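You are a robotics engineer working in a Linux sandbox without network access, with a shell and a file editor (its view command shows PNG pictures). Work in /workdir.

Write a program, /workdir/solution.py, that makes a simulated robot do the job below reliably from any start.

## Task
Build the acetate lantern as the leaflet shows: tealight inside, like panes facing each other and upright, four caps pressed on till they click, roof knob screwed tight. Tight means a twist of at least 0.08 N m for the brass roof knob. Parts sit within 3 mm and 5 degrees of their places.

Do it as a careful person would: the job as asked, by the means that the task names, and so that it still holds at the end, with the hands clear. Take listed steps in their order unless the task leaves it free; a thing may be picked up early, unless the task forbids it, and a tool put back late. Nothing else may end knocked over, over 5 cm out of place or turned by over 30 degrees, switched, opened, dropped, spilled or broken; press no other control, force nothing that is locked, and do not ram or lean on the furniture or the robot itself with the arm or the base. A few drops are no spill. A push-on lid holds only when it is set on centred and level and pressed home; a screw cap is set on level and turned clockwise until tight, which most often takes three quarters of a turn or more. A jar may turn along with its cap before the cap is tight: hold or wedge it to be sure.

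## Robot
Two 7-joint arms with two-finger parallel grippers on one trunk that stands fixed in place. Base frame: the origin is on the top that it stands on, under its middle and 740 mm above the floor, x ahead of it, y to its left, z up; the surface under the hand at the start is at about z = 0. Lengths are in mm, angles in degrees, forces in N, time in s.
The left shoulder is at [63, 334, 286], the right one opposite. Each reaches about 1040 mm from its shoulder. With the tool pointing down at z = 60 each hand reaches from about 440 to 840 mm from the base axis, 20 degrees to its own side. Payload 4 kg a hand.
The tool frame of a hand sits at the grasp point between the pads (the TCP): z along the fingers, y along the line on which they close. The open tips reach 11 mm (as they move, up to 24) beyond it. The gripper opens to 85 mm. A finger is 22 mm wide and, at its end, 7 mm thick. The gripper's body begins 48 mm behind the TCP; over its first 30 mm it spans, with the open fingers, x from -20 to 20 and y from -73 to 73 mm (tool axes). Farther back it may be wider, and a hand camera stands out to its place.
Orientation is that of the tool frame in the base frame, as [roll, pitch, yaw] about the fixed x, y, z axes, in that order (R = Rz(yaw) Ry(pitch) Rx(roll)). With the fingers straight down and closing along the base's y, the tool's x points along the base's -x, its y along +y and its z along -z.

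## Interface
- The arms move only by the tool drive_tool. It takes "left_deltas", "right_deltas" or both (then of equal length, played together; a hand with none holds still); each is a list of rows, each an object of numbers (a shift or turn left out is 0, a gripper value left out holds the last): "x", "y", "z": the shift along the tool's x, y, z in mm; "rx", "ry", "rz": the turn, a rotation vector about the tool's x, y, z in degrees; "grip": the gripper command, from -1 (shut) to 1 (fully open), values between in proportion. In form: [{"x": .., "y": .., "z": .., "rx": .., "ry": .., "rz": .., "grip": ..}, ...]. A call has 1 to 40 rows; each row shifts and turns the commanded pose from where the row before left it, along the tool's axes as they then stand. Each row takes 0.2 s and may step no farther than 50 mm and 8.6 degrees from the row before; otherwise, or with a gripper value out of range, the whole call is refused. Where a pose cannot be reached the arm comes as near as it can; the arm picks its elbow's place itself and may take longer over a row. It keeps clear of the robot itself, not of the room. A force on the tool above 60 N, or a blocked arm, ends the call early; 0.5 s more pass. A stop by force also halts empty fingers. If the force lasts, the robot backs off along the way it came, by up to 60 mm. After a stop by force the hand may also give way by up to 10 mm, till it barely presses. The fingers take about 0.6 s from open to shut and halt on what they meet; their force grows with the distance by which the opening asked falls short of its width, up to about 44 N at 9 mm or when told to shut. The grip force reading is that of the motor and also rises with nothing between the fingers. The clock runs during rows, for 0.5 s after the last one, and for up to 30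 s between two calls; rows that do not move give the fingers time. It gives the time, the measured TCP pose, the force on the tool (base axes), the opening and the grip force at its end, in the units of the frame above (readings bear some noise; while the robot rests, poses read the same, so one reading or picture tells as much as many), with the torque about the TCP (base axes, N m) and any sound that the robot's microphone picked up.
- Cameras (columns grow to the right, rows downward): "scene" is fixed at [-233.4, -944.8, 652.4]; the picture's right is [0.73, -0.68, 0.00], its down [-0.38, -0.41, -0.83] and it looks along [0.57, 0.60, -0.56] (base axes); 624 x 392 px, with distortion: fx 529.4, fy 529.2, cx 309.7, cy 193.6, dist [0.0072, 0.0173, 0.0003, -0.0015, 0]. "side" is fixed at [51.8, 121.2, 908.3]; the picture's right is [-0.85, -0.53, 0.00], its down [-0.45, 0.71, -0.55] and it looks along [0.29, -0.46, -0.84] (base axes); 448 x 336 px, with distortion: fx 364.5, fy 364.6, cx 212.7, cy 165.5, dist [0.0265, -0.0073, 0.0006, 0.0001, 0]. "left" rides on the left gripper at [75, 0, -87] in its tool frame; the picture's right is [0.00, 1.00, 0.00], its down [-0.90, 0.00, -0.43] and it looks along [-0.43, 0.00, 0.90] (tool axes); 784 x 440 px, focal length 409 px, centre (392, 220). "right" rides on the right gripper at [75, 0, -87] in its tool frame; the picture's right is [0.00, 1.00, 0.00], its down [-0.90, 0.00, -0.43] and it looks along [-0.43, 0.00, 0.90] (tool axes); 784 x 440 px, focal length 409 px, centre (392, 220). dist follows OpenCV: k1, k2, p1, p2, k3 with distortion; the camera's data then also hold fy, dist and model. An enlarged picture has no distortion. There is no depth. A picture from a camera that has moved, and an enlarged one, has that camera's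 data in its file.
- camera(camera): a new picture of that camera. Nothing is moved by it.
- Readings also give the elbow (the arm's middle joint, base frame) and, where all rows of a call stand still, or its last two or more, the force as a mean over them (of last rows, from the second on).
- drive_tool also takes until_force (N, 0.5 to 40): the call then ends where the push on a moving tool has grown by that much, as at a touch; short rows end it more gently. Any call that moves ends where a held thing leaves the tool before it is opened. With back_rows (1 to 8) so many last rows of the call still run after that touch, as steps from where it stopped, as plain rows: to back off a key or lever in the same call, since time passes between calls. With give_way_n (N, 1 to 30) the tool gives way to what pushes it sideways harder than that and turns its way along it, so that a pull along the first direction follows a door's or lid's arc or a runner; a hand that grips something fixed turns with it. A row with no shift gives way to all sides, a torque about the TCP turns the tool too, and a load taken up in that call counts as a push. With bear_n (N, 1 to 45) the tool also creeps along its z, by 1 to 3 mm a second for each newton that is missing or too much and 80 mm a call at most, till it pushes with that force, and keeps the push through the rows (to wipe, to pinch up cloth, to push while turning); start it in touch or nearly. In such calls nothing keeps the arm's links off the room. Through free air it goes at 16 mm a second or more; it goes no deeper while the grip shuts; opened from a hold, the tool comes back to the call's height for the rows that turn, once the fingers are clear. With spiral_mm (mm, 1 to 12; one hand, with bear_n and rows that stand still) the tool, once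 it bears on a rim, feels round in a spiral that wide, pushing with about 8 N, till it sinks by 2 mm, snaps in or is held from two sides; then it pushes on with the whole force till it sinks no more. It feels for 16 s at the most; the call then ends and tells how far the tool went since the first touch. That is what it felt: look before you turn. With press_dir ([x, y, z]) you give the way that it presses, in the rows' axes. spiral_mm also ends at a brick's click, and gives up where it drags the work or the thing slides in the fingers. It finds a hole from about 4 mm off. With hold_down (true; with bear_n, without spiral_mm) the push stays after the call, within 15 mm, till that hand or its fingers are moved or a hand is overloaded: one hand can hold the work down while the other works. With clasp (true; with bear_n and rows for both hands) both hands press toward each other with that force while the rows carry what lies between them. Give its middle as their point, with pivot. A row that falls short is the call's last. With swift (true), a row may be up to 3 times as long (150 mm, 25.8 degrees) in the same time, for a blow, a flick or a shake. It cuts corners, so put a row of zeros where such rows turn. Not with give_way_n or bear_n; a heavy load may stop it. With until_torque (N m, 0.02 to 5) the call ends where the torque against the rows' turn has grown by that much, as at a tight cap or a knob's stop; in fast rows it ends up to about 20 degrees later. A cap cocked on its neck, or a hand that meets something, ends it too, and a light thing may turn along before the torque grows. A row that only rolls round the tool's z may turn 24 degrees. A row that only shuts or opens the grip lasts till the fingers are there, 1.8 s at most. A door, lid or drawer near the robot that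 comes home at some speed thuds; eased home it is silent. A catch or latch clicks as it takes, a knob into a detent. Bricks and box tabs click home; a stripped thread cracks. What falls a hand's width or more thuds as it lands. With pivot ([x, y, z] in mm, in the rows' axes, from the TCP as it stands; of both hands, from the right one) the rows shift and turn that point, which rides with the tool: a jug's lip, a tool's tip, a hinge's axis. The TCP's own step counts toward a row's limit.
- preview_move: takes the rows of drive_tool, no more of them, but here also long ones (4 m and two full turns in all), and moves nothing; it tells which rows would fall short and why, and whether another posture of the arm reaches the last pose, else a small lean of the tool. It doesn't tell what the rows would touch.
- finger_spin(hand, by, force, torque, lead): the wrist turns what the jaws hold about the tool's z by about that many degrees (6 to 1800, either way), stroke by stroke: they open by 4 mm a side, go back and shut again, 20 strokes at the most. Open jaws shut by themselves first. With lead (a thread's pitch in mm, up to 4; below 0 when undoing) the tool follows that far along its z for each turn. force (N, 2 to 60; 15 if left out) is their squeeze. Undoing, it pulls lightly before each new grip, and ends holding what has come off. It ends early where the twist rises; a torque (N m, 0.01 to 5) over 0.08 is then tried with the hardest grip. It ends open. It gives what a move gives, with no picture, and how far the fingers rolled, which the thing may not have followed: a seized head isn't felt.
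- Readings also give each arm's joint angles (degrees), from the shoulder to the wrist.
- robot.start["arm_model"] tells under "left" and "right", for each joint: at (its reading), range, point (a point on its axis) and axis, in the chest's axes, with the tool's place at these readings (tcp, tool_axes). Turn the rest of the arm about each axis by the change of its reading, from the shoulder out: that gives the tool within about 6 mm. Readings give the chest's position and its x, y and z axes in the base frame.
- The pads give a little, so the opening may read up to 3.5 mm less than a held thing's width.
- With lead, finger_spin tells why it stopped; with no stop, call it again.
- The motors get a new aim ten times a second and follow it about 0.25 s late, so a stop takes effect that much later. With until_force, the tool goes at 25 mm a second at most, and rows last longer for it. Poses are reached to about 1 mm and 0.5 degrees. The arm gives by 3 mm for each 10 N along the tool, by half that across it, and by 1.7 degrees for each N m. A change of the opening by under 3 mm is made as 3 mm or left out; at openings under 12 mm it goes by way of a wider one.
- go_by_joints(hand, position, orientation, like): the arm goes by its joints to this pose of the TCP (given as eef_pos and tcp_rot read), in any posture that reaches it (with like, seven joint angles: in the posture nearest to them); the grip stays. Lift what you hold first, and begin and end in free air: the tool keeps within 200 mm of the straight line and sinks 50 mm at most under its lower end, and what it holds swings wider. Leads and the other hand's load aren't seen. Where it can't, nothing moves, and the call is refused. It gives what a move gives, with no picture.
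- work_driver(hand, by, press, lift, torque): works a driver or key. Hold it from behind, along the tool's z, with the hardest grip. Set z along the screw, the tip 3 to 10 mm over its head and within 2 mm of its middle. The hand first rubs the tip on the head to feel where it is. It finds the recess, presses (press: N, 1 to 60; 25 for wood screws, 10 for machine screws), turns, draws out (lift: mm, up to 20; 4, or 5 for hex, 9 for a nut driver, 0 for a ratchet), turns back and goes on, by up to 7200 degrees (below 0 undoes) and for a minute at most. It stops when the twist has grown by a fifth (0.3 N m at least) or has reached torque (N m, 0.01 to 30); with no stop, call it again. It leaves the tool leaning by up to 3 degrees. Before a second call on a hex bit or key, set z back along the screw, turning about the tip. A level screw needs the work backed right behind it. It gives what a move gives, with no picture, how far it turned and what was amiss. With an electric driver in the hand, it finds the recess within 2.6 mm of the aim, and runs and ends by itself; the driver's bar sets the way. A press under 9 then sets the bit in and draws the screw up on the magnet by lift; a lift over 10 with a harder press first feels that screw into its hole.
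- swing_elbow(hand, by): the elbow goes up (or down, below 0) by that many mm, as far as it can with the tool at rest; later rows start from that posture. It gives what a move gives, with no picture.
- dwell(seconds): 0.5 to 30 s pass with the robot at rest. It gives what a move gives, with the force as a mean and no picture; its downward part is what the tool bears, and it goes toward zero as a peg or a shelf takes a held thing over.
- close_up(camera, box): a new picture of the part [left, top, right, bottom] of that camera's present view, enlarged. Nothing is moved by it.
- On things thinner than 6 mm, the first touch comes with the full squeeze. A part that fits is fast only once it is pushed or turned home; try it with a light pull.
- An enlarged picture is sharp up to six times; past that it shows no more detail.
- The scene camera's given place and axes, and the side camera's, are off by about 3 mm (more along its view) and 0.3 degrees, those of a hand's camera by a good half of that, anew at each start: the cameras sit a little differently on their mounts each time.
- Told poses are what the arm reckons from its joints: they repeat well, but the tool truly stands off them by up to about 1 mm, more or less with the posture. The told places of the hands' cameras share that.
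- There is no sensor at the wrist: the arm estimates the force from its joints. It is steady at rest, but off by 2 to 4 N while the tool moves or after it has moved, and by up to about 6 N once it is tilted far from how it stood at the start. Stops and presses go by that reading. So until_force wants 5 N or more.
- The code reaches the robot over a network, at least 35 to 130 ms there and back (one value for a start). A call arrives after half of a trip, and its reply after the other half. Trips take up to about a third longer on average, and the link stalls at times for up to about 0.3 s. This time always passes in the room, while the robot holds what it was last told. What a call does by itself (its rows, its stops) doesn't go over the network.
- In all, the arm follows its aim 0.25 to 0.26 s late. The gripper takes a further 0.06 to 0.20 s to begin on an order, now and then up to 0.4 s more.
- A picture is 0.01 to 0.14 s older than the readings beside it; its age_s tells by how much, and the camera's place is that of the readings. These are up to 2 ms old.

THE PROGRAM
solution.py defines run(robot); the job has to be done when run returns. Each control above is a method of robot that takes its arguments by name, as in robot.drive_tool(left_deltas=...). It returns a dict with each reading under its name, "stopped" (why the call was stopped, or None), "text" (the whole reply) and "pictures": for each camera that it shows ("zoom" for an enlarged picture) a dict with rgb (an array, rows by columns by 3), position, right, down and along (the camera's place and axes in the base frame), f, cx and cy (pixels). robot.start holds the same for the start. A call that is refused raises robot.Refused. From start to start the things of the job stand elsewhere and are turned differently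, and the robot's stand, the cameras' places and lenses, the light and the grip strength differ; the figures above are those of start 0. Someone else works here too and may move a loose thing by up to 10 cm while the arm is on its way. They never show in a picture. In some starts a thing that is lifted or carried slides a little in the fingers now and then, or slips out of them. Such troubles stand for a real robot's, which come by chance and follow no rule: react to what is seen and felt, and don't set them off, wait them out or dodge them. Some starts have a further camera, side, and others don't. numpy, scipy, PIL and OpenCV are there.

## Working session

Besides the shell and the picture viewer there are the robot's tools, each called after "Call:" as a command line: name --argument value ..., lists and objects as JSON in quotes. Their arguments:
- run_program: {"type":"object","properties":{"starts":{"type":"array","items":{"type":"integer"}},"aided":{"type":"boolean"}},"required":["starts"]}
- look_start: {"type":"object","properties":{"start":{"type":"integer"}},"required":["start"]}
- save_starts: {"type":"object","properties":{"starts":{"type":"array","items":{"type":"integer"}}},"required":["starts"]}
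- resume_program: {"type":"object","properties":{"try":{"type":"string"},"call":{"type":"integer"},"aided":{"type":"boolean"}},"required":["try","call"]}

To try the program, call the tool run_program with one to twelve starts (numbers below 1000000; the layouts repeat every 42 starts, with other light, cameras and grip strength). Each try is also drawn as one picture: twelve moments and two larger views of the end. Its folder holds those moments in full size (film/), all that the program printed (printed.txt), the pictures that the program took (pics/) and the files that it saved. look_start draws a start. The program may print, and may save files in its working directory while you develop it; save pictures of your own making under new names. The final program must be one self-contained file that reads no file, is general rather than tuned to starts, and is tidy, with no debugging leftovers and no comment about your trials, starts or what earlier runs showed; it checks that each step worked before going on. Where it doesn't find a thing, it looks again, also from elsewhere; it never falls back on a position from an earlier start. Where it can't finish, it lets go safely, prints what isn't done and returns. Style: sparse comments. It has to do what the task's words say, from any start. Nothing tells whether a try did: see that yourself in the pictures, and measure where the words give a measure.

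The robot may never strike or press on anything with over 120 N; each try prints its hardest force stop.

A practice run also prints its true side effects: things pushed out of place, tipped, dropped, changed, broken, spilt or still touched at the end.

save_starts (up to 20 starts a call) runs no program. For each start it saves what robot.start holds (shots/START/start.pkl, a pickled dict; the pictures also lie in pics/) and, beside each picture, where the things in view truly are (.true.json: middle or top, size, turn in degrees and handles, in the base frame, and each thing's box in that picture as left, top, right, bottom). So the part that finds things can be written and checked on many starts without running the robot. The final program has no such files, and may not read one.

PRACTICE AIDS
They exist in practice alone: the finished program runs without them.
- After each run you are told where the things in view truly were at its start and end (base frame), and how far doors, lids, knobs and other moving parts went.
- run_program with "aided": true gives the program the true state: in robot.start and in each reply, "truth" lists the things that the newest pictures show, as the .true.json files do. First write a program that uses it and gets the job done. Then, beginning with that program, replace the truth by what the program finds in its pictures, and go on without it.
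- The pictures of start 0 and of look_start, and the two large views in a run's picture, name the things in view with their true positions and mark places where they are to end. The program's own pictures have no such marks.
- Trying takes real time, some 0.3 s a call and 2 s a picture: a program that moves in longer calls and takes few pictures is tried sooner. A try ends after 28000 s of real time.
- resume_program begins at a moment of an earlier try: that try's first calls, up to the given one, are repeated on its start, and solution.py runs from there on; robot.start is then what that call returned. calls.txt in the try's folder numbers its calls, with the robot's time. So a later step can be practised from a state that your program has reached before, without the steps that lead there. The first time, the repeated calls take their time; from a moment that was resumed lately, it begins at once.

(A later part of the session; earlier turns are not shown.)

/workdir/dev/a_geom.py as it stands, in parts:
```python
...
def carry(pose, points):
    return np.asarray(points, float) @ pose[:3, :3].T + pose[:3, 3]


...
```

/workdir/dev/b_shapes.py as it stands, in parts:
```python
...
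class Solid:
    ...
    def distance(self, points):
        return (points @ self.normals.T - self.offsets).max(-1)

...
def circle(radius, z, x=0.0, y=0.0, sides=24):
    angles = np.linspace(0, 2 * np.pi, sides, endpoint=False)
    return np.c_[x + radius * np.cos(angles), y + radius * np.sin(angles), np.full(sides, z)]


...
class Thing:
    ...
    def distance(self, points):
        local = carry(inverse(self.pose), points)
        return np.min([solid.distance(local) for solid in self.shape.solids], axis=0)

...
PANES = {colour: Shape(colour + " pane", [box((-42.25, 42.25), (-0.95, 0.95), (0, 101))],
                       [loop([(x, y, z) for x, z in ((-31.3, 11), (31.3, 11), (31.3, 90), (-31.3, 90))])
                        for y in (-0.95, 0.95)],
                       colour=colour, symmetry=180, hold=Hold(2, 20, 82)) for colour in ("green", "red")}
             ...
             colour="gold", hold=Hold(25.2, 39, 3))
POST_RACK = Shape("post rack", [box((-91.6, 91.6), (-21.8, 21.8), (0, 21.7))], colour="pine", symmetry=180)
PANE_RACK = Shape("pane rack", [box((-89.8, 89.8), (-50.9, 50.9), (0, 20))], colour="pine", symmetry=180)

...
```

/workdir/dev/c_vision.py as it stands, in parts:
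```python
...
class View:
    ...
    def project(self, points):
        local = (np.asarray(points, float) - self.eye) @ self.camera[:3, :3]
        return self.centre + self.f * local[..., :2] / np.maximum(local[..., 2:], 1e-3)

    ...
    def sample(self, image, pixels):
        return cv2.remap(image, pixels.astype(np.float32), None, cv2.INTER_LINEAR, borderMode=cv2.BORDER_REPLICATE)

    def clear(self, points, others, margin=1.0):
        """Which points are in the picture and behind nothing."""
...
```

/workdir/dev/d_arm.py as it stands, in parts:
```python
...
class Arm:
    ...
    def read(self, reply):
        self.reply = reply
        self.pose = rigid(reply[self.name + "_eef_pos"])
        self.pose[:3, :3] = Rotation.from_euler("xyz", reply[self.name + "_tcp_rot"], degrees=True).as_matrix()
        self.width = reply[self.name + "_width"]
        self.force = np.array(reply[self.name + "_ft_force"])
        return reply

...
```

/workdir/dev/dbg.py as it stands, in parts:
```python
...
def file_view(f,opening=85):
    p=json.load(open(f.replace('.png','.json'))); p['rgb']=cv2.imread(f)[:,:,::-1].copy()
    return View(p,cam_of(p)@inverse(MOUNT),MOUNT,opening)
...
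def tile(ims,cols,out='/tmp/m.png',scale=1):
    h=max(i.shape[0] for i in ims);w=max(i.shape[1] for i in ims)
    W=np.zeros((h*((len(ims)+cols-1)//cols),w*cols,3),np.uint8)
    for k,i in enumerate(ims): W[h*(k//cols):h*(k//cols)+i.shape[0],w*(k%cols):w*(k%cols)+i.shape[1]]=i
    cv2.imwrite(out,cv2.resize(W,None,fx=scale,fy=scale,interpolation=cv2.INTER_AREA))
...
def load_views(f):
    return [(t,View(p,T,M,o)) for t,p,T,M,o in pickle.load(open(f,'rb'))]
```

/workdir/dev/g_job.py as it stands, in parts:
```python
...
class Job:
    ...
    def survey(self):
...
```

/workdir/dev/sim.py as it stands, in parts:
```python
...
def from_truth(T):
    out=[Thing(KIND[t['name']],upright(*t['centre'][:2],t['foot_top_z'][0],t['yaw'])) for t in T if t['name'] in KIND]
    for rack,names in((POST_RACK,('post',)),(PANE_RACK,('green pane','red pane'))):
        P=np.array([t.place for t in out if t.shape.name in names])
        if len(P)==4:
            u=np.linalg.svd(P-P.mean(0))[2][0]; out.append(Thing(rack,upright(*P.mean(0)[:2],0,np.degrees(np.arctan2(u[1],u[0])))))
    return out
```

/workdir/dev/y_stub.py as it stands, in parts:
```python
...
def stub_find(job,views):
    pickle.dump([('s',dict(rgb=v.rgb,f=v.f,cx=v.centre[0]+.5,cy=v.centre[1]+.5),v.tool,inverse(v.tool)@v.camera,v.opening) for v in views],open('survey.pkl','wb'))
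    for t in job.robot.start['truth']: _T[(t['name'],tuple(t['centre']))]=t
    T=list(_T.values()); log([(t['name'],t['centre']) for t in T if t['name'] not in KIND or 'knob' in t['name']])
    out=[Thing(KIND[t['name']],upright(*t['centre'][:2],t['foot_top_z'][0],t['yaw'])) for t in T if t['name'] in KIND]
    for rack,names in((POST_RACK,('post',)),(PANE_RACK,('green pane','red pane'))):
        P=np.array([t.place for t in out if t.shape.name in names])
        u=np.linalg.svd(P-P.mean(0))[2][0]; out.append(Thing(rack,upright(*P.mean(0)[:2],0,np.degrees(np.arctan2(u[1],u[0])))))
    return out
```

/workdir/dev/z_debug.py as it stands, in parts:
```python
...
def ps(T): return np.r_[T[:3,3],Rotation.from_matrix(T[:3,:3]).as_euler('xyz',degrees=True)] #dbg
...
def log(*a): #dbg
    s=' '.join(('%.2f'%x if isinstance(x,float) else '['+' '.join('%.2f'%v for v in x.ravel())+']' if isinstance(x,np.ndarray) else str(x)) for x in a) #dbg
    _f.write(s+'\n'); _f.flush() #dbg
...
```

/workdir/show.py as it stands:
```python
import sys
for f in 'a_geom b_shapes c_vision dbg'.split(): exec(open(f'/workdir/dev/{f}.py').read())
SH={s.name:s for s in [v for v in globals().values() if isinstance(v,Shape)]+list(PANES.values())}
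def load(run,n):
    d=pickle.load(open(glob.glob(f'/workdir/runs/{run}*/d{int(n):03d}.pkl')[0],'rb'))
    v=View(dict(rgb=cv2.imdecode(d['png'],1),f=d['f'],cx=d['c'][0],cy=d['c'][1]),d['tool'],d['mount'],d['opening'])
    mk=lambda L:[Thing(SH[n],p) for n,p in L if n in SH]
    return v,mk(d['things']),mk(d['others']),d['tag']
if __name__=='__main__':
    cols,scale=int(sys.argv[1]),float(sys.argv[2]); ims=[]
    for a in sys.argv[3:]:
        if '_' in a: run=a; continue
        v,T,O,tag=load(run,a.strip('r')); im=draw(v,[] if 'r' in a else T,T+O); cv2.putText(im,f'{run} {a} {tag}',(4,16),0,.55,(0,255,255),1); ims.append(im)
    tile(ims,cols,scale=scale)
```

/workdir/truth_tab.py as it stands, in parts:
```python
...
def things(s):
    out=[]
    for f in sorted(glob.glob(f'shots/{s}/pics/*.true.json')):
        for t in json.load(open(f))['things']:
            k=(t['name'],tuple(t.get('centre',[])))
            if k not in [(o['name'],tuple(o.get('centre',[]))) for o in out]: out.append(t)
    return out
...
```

```bash
cd /workdir && python3 show.py 2 0.9 021_start1/ 9 11 021_start16 15 17 2>&1 || python3 - <<'E'
print(1)
E
grep -n "" runs/021_start16/calls.txt | sed -n '50,85p' | cut -c1-200
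```

```text
Traceback (most recent call last):
  File "/workdir/show.py", line 13, in <module>
    v,T,O,tag=load(run,a.strip('r')); im=draw(v,[] if 'r' in a else T,T+O); cv2.putText(im,f'{run} {a} {tag}',(4,16),0,.55,(0,255,255),1); ims.append(im)
              ~~~~^^^^^^^^^^^^^^^^^^
  File "/workdir/show.py", line 5, in load
    d=pickle.load(open(glob.glob(f'/workdir/runs/{run}*/d{int(n):03d}.pkl')[0],'rb'))
                       ~~~~~~~~~~~~~~~~~~~~~~~~~~~~~~~~~~~~~~~~~~~~~~~~~~~~^^^
IndexError: list index out of range
1
50:50 86.2 s drive_tool
51:51 87.3 s dwell
52:52 87.5 s close_up
53:53 88.3 s drive_tool
54:54 89.2 s drive_tool
55:55 92.2 s drive_tool
56:56 93.5 s drive_tool
57:57 94.7 s drive_tool
58:58 98.0 s drive_tool
59:59 99.1 s dwell
60:60 99.2 s close_up
61:61 100.7 s drive_tool
62:62 101.9 s drive_tool
63:63 103.0 s dwell
64:64 103.1 s close_up
65:65 104.2 s drive_tool
66:66 106.1 s drive_tool
67:67 108.5 s drive_tool
68:68 109.7 s drive_tool
69:69 110.7 s drive_tool
70:70 111.9 s dwell
71:71 112.0 s close_up
72:72 118.2 s drive_tool
73:73 124.3 s drive_tool
74:74 125.4 s dwell
75:75 125.5 s close_up
76:76 126.4 s drive_tool
77:77 127.2 s drive_tool
78:78 130.2 s drive_tool
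79:79 131.4 s drive_tool
80:80 132.7 s drive_tool
81:81 136.9 s drive_tool
82:82 138.1 s dwell
83:83 138.2 s close_up
84:84 139.7 s drive_tool
85:85 141.7 s drive_tool
```

```bash
cd /workdir && sed -i "s#glob.glob(f'/workdir/runs/{run}\*/d{int(n):03d}.pkl')\[0\]#f'/workdir/runs/{run}/d{int(n):03d}.pkl'#" show.py && python3 show.py 2 0.9 021_start1 9 11 021_start16 15 17; tail -5 runs/021_start1/printed.txt; ls runs/021_start1 runs/021_start1/film
```

```text
    self.put(plan, part, seat)
    ~~~~~~~~^^^^^^^^^^^^^^^^^^
  File "solution.py", line 893, in put
    raise Trouble(f"the {part.shape.name} does not go in")
<run_path>.Trouble: the post does not go in
runs/021_start1:
calls.txt
d001.pkl
d002.pkl
d003.pkl
d004.pkl
d005.pkl
d006.pkl
d007.pkl
d008.pkl
d009.pkl
d010.pkl
d011.pkl
d012.pkl
film
film.png
log.txt
pics
printed.txt
solution.py
survey.pkl

runs/021_start1/film:
00_0s.png
01_20s.png
02_31s.png
03_36s.png
04_46s.png
05_59s.png
06_70s.png
07_87s.png
08_99s.png
09_105s.png
10_118s.png
11_128s.png
```

View /tmp/m.png

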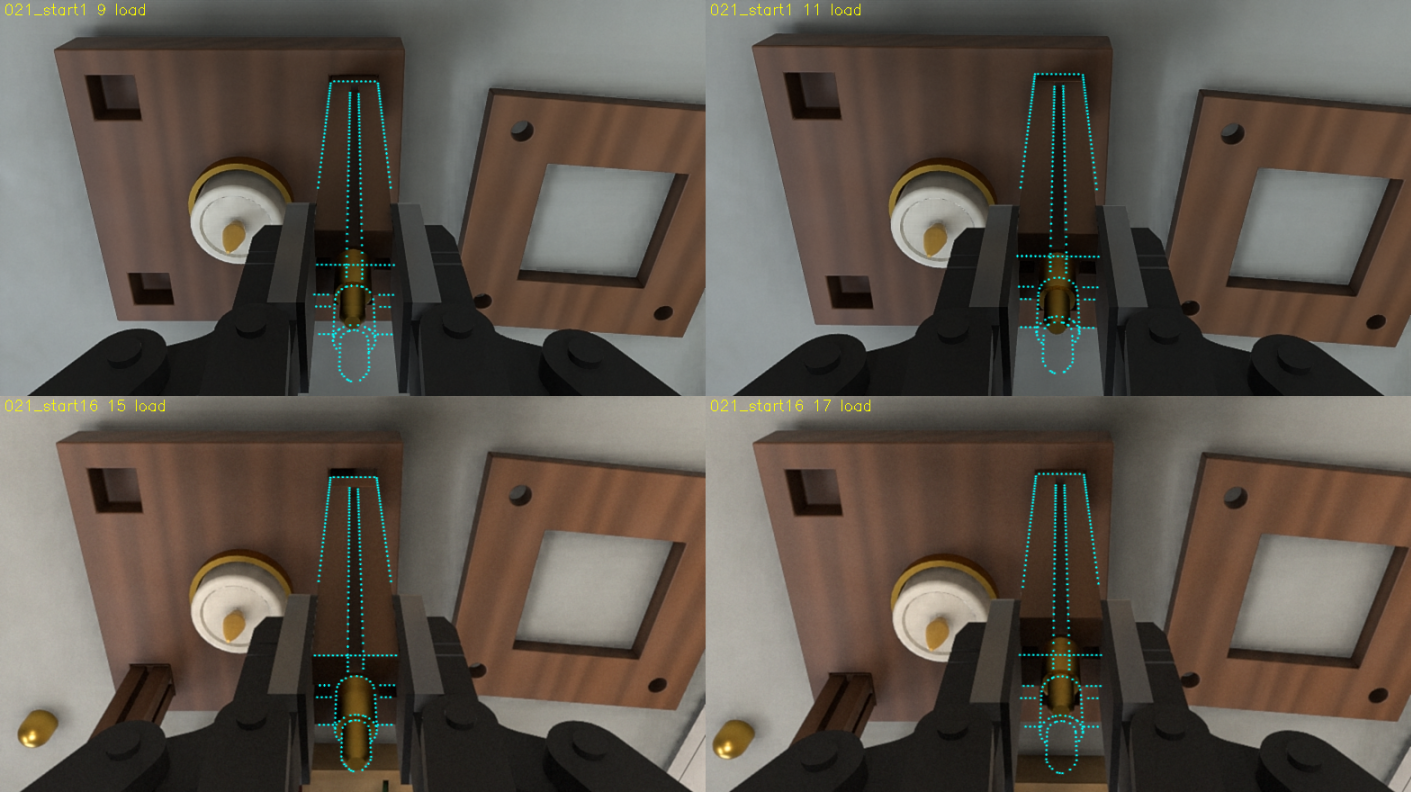

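```bash
cd /workdir && cat > /tmp/v.py <<'E'
import sys
for f in 'a_geom b_shapes c_vision dbg'.split(): exec(open(f'/workdir/dev/{f}.py').read())
V=load_views(f'/workdir/runs/{sys.argv[1]}/survey.pkl')
tile([v.rgb[:,:,::-1] for t,v in V],2,scale=0.95)
for t,v in V: print(ps(v.tool))
E
python3 /tmp/v.py 021_start15; cat truth_tab.py | head -30; python3 -c "
import json,glob
for f in glob.glob('/workdir/shots/15/pics/*.true.json'):
    d=json.load(open(f)); T=d if isinstance(d,list) else d.get('things',d)
    print(f,len(T)); print([t['name'] for t in T])
print(T[0])
"
```

```text
[ 222.7 -611.4  409.9 -179.8  -22.1  -60. ]
[ 222.6   47.8  409.8 -179.7  -21.9  -60.1]
[385.  329.9 409.  179.9 -21.8   0. ]
[ 222.6  610.7  411.3 -179.8  -22.1   59.8]
[ 385.2 -331.3  409.8  180.   -21.7   -0.2]
[222.1 -48.4 409.  179.7 -21.9  60. ]
import json,glob,sys
def things(s):
    out=[]
    for f in sorted(glob.glob(f'shots/{s}/pics/*.true.json')):
        for t in json.load(open(f))['things']:
            k=(t['name'],tuple(t.get('centre',[])))
            if k not in [(o['name'],tuple(o.get('centre',[]))) for o in out]: out.append(t)
    return out
if __name__=='__main__':
  for s in sys.argv[1:]:
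    print('--',s)
    for t in sorted(things(s),key=lambda t:t['name']):
        print('  ',t['name'],t['centre'],t['size'],t['yaw'],t['tilt'],{k:v for k,v in t.items() if k not in('name','centre','size','yaw','tilt','box','foot_top_z')})
/workdir/shots/15/pics/000_side.true.json 16
['lantern base', 'lantern post', 'lantern post', 'lantern post', 'lantern post', 'battery tealight', 'green lantern pane', 'green lantern pane', 'red lantern pane', 'red lantern pane', 'lantern top frame', 'copper lantern roof', 'gold post cap', 'gold post cap', 'gold post cap', 'gold post cap']
/workdir/shots/15/pics/000_scene.true.json 16
['lantern base', 'lantern post', 'lantern post', 'lantern post', 'lantern post', 'battery tealight', 'green lantern pane', 'green lantern pane', 'red lantern pane', 'red lantern pane', 'lantern top frame', 'copper lantern roof', 'gold post cap', 'gold post cap', 'gold post cap', 'gold post cap']
/workdir/shots/15/pics/000_right.true.json 16
['lantern base', 'lantern post', 'lantern post', 'lantern post', 'lantern post', 'battery tealight', 'green lantern pane', 'green lantern pane', 'red lantern pane', 'red lantern pane', 'lantern top frame', 'copper lantern roof', 'gold post cap', 'gold post cap', 'gold post cap', 'gold post cap']
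/workdir/shots/15/pics/000_left.true.json 16
['lantern base', 'lantern post', 'lantern post', 'lantern post', 'lantern post', 'battery tealight', 'green lantern pane', 'green lantern pane', 'red lantern pane', 'red lantern pane', 'lantern top frame', 'copper lantern roof', 'gold post cap', 'gold post cap', 'gold post cap', 'gold post cap']
{'name': 'lantern base', 'centre': [321.0, -7.0, 17.0], 'size': [136.0, 136.0, 33.0], 'yaw': -88.0, 'tilt': 0, 'foot_top_z': [0.0, 33.0]}
```

View /tmp/m.png

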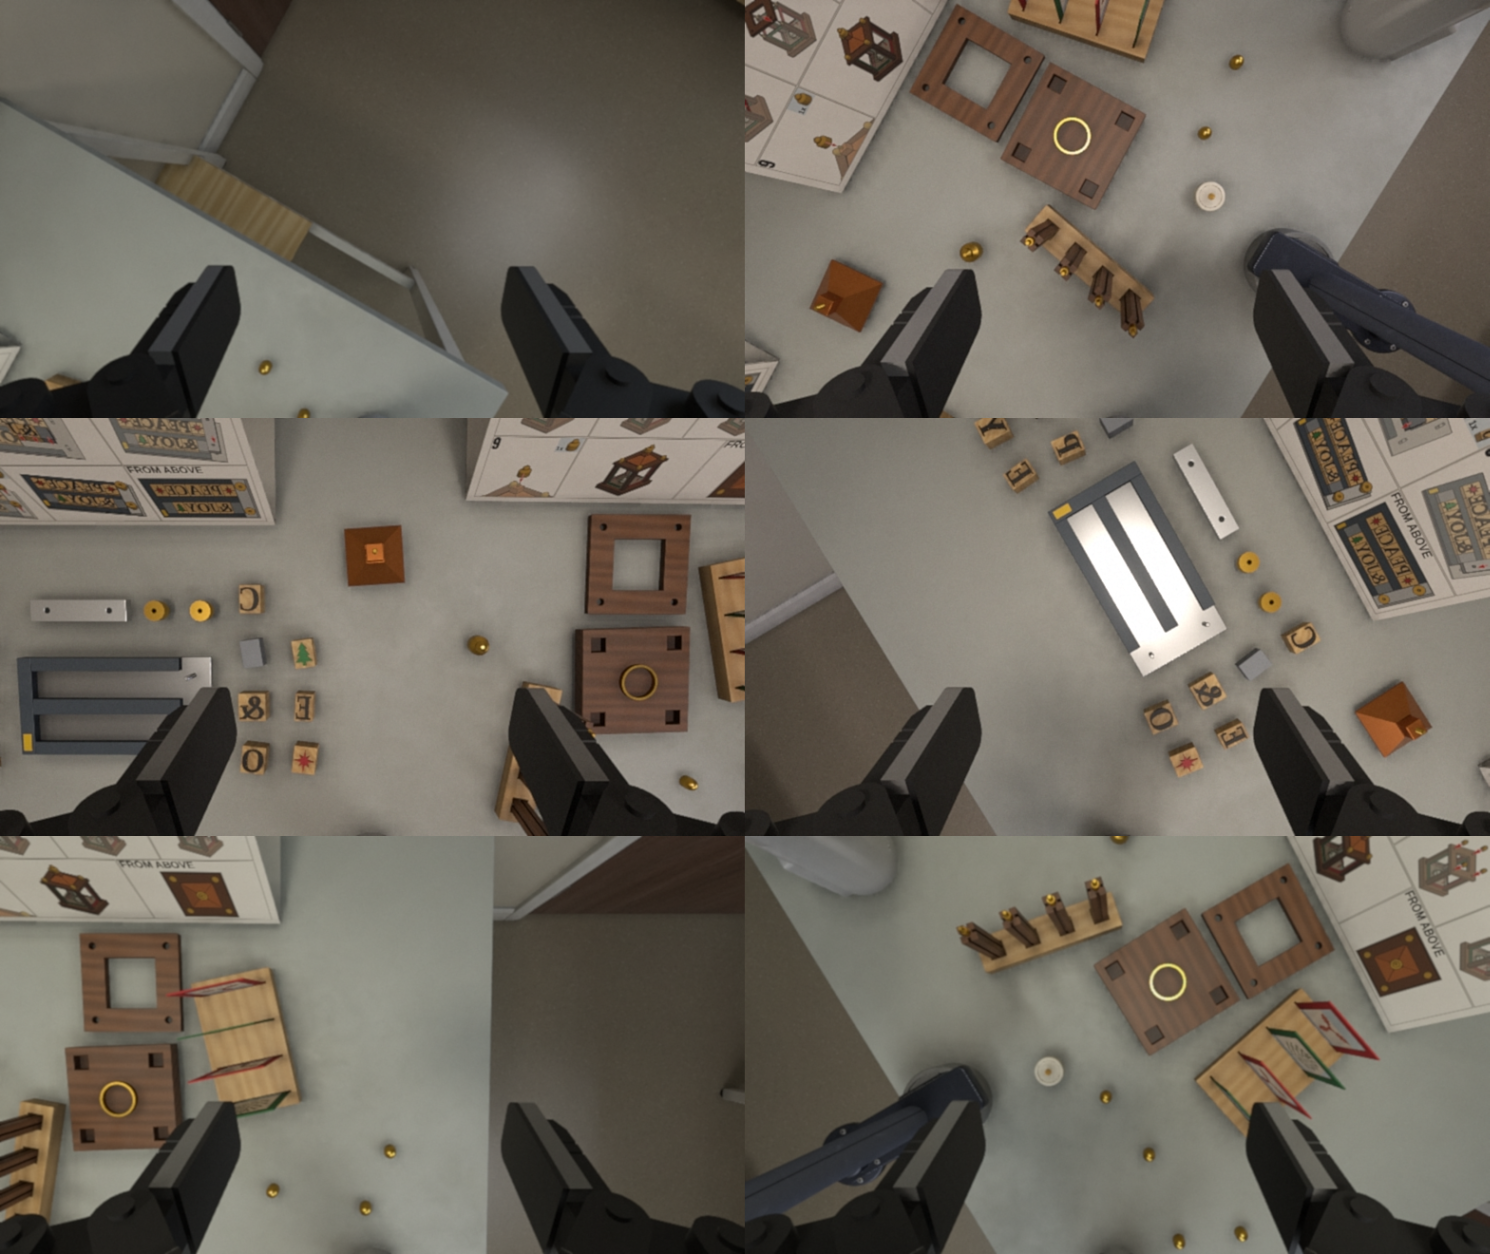

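```bash
cd /workdir && cat > dev/t12.py <<'E'
for f in 'a_geom b_shapes c_vision dbg sim'.split(): exec(open(f'/workdir/dev/{f}.py').read())
import truth_tab
import matplotlib; matplotlib.use('Agg'); import matplotlib.pyplot as plt
S=collections.defaultdict(list); W=[]
for n in range(44):
    T=from_truth(truth_tab.things(n))
    for cam in('left','right'):
        v=file_view(f'shots/{n}/pics/000_{cam}.png')
        L=np.log(v.smooth+4)
        g=np.stack(np.meshgrid(np.arange(120,520,10.),np.arange(-700,700,10.),[0.]),-1).reshape(-1,3)
        ok=v.clear(g,[v.fingers]+T,5)
        if ok.sum()<30: continue
        c=v.sample(L,v.project(g[ok])[None])[0]; w=np.median(c,0); W.append(np.exp(w))
        def add(k,P,others):
            ok=v.clear(P,[v.fingers]+others,2)
            if ok.any(): S[k].append(v.sample(L,v.project(P[ok])[None])[0]-w)
        S['table'].append((c-w)[::10])
        for t in T:
            c=t.shape.corners; r=np.random.uniform(c.min(0),c.max(0),(400,3))
            if t.shape in PANES.values():
                r=r[(abs(r[:,0])>34)&(abs(r[:,0])<40)&(r[:,2]>25)][:20]; r[:,1]=0; r=carry(t.pose,r)
            else: r=carry(t.pose,r); r=r[t.distance(r)<-3][:30]
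            if len(r): add(t.shape.name,r,[o for o in T if o is not t])
print(np.percentile(W,[0,10,50,90,100],axis=0))
fig,ax=plt.subplots(1,2,figsize=(16,8))
col=dict(zip(['table','base','post','top frame','tealight','cap','knob','roof','post rack','pane rack','green pane','red pane'],['gray','brown','k','purple','c','gold','b','orange','olive','lime','g','r']))
for k,c in col.items():
    if k not in S: continue
    a=np.vstack(S[k])[:]; a=a[np.random.permutation(len(a))[:700]]
    ax[0].scatter(a[:,0]-a[:,1],a[:,1]-a[:,2],s=4,c=c,label=k); ax[1].scatter(a[:,0]-a[:,2],a.mean(1),s=4,c=c)
    print(k,np.percentile(np.c_[a[:,0]-a[:,1],a[:,1]-a[:,2],a.mean(1)],[10,50,90],axis=0).T.ravel())
ax[0].legend(); ax[0].grid(); ax[1].grid(); plt.tight_layout(); plt.savefig('/tmp/m.png',dpi=80)
E
PYTHONPATH=. python3 dev/t12.py
```

```text
Traceback (most recent call last):
  File "/workdir/dev/t12.py", line 1, in <module>
    for f in 'a_geom b_shapes c_vision dbg sim'.split(): exec(open(f'/workdir/dev/{f}.py').read())
                                                         ~~~~^^^^^^^^^^^^^^^^^^^^^^^^^^^^^^^^^^^^^
  File "<string>", line 9, in <module>
ModuleNotFoundError: No module named 'cv2'
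```

View /tmp/m.png

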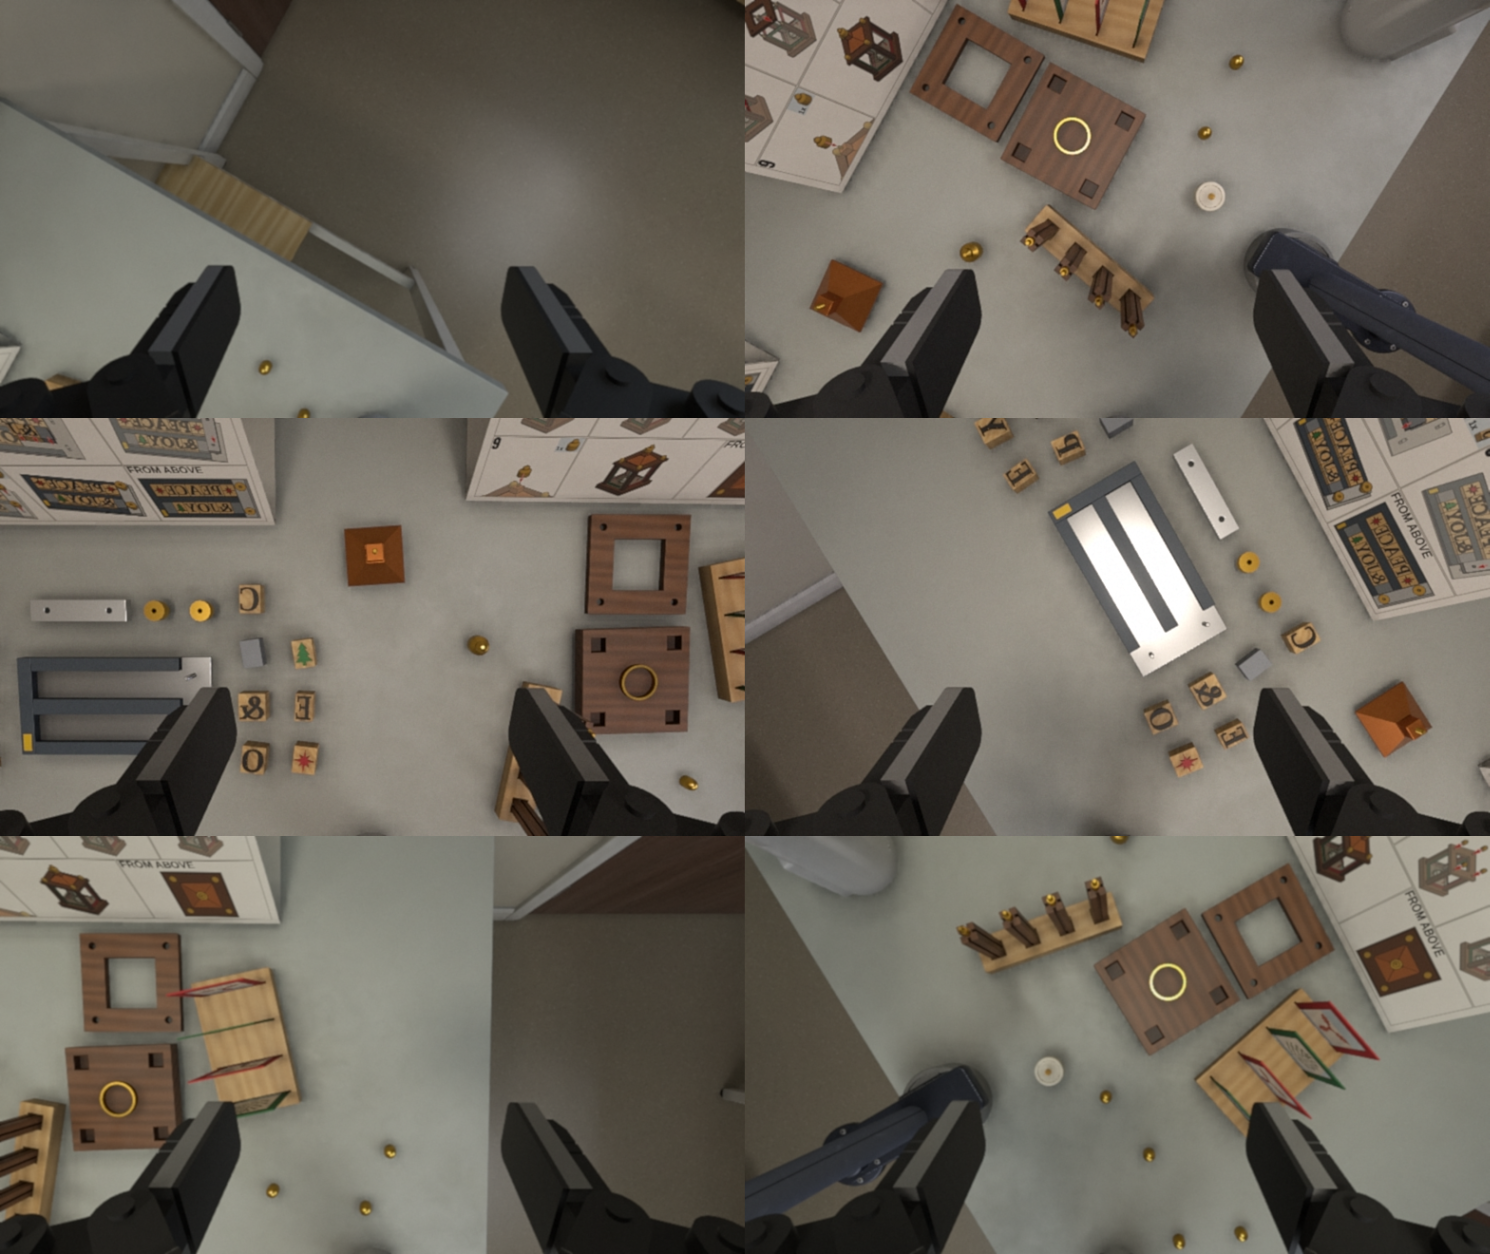

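```bash
cd /workdir && sed -i 's/^import truth_tab/sys.path.append("."); import truth_tab/' dev/t12.py && python3 dev/t12.py
```

```text
Traceback (most recent call last):
  File "/workdir/dev/t12.py", line 3, in <module>
    import matplotlib; matplotlib.use('Agg'); import matplotlib.pyplot as plt
    ^^^^^^^^^^^^^^^^^
ModuleNotFoundError: No module named 'matplotlib'
```

```bash
cd /workdir && python3 - <<'E'
s=open('dev/t12.py').read()
s=s.replace("import matplotlib; matplotlib.use('Agg'); import matplotlib.pyplot as plt\n","")
s=s[:s.index('fig,ax')]+'''
im=np.full((600,1300,3),255,np.uint8)
col=dict(zip(['table','base','post','top frame','tealight','cap','roof','post rack','pane rack','green pane','red pane'],[(128,128,128),(40,40,160),(0,0,0),(160,0,160),(200,200,0),(0,200,255),(0,120,255),(0,128,128),(0,255,0),(0,128,0),(0,0,255)]))
for g in np.arange(-1,2.1,.5):
    cv2.line(im,(int(200+g*200),0),(int(200+g*200),600),(220,220,220)); cv2.line(im,(0,int(450-g*200)),(650,int(450-g*200)),(220,220,220))
for i,(k,c) in enumerate(col.items()):
    a=np.vstack(S[k])[:]; a=a[np.random.permutation(len(a))[:700]]
    for p in a:
        cv2.circle(im,(int(200+(p[0]-p[1])*200),int(450-(p[1]-p[2])*200)),1,c,-1); cv2.circle(im,(int(780+(p[0]-p[2])*200),int(150-p.mean()*200)),1,c,-1)
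    cv2.putText(im,k,(5,20+16*i),0,.5,c)
    print(k,np.percentile(np.c_[a[:,0]-a[:,1],a[:,1]-a[:,2],a.mean(1)],[10,50,90],axis=0).T.ravel())
cv2.imwrite('/tmp/m.png',im)
'''
open('dev/t12.py','w').write(s)
E
python3 dev/t12.py
```

```text
[[106.78 108.2  100.44]
 [120.37 122.33 117.63]
 [134.95 135.6  130.61]
 [154.99 154.77 148.49]
 [171.45 175.42 173.35]]
table [-0.01  0.    0.08 -0.01  0.    0.07 -0.62 -0.01  0.09]
base [ 0.23  0.28  0.33  0.11  0.18  0.24 -1.15 -0.57 -0.35]
post [ 0.23  0.3   0.38  0.15  0.24  0.37 -1.69 -1.   -0.68]
top frame [ 0.25  0.31  0.34  0.14  0.2   0.26 -0.69 -0.52 -0.37]
tealight [ 0.03  0.04  0.16  0.02  0.03  0.32 -0.21  0.19  0.33]
cap [ 0.16  0.24  0.28  0.56  0.89  1.04 -0.85 -0.59  0.05]
roof [ 0.47  0.54  0.62  0.55  0.7   0.87 -1.23 -0.89 -0.31]
post rack [ 0.18  0.21  0.23  0.23  0.27  0.33 -0.54 -0.26 -0.1 ]
pane rack [ 0.19  0.21  0.23  0.26  0.29  0.32 -0.25 -0.08  0.03]
green pane [-0.54 -0.28  0.06  0.08  0.33  0.41 -1.17 -0.93 -0.15]
red pane [ 0.24  0.87  1.12 -0.06 -0.    0.22 -1.14 -0.88 -0.17]
```

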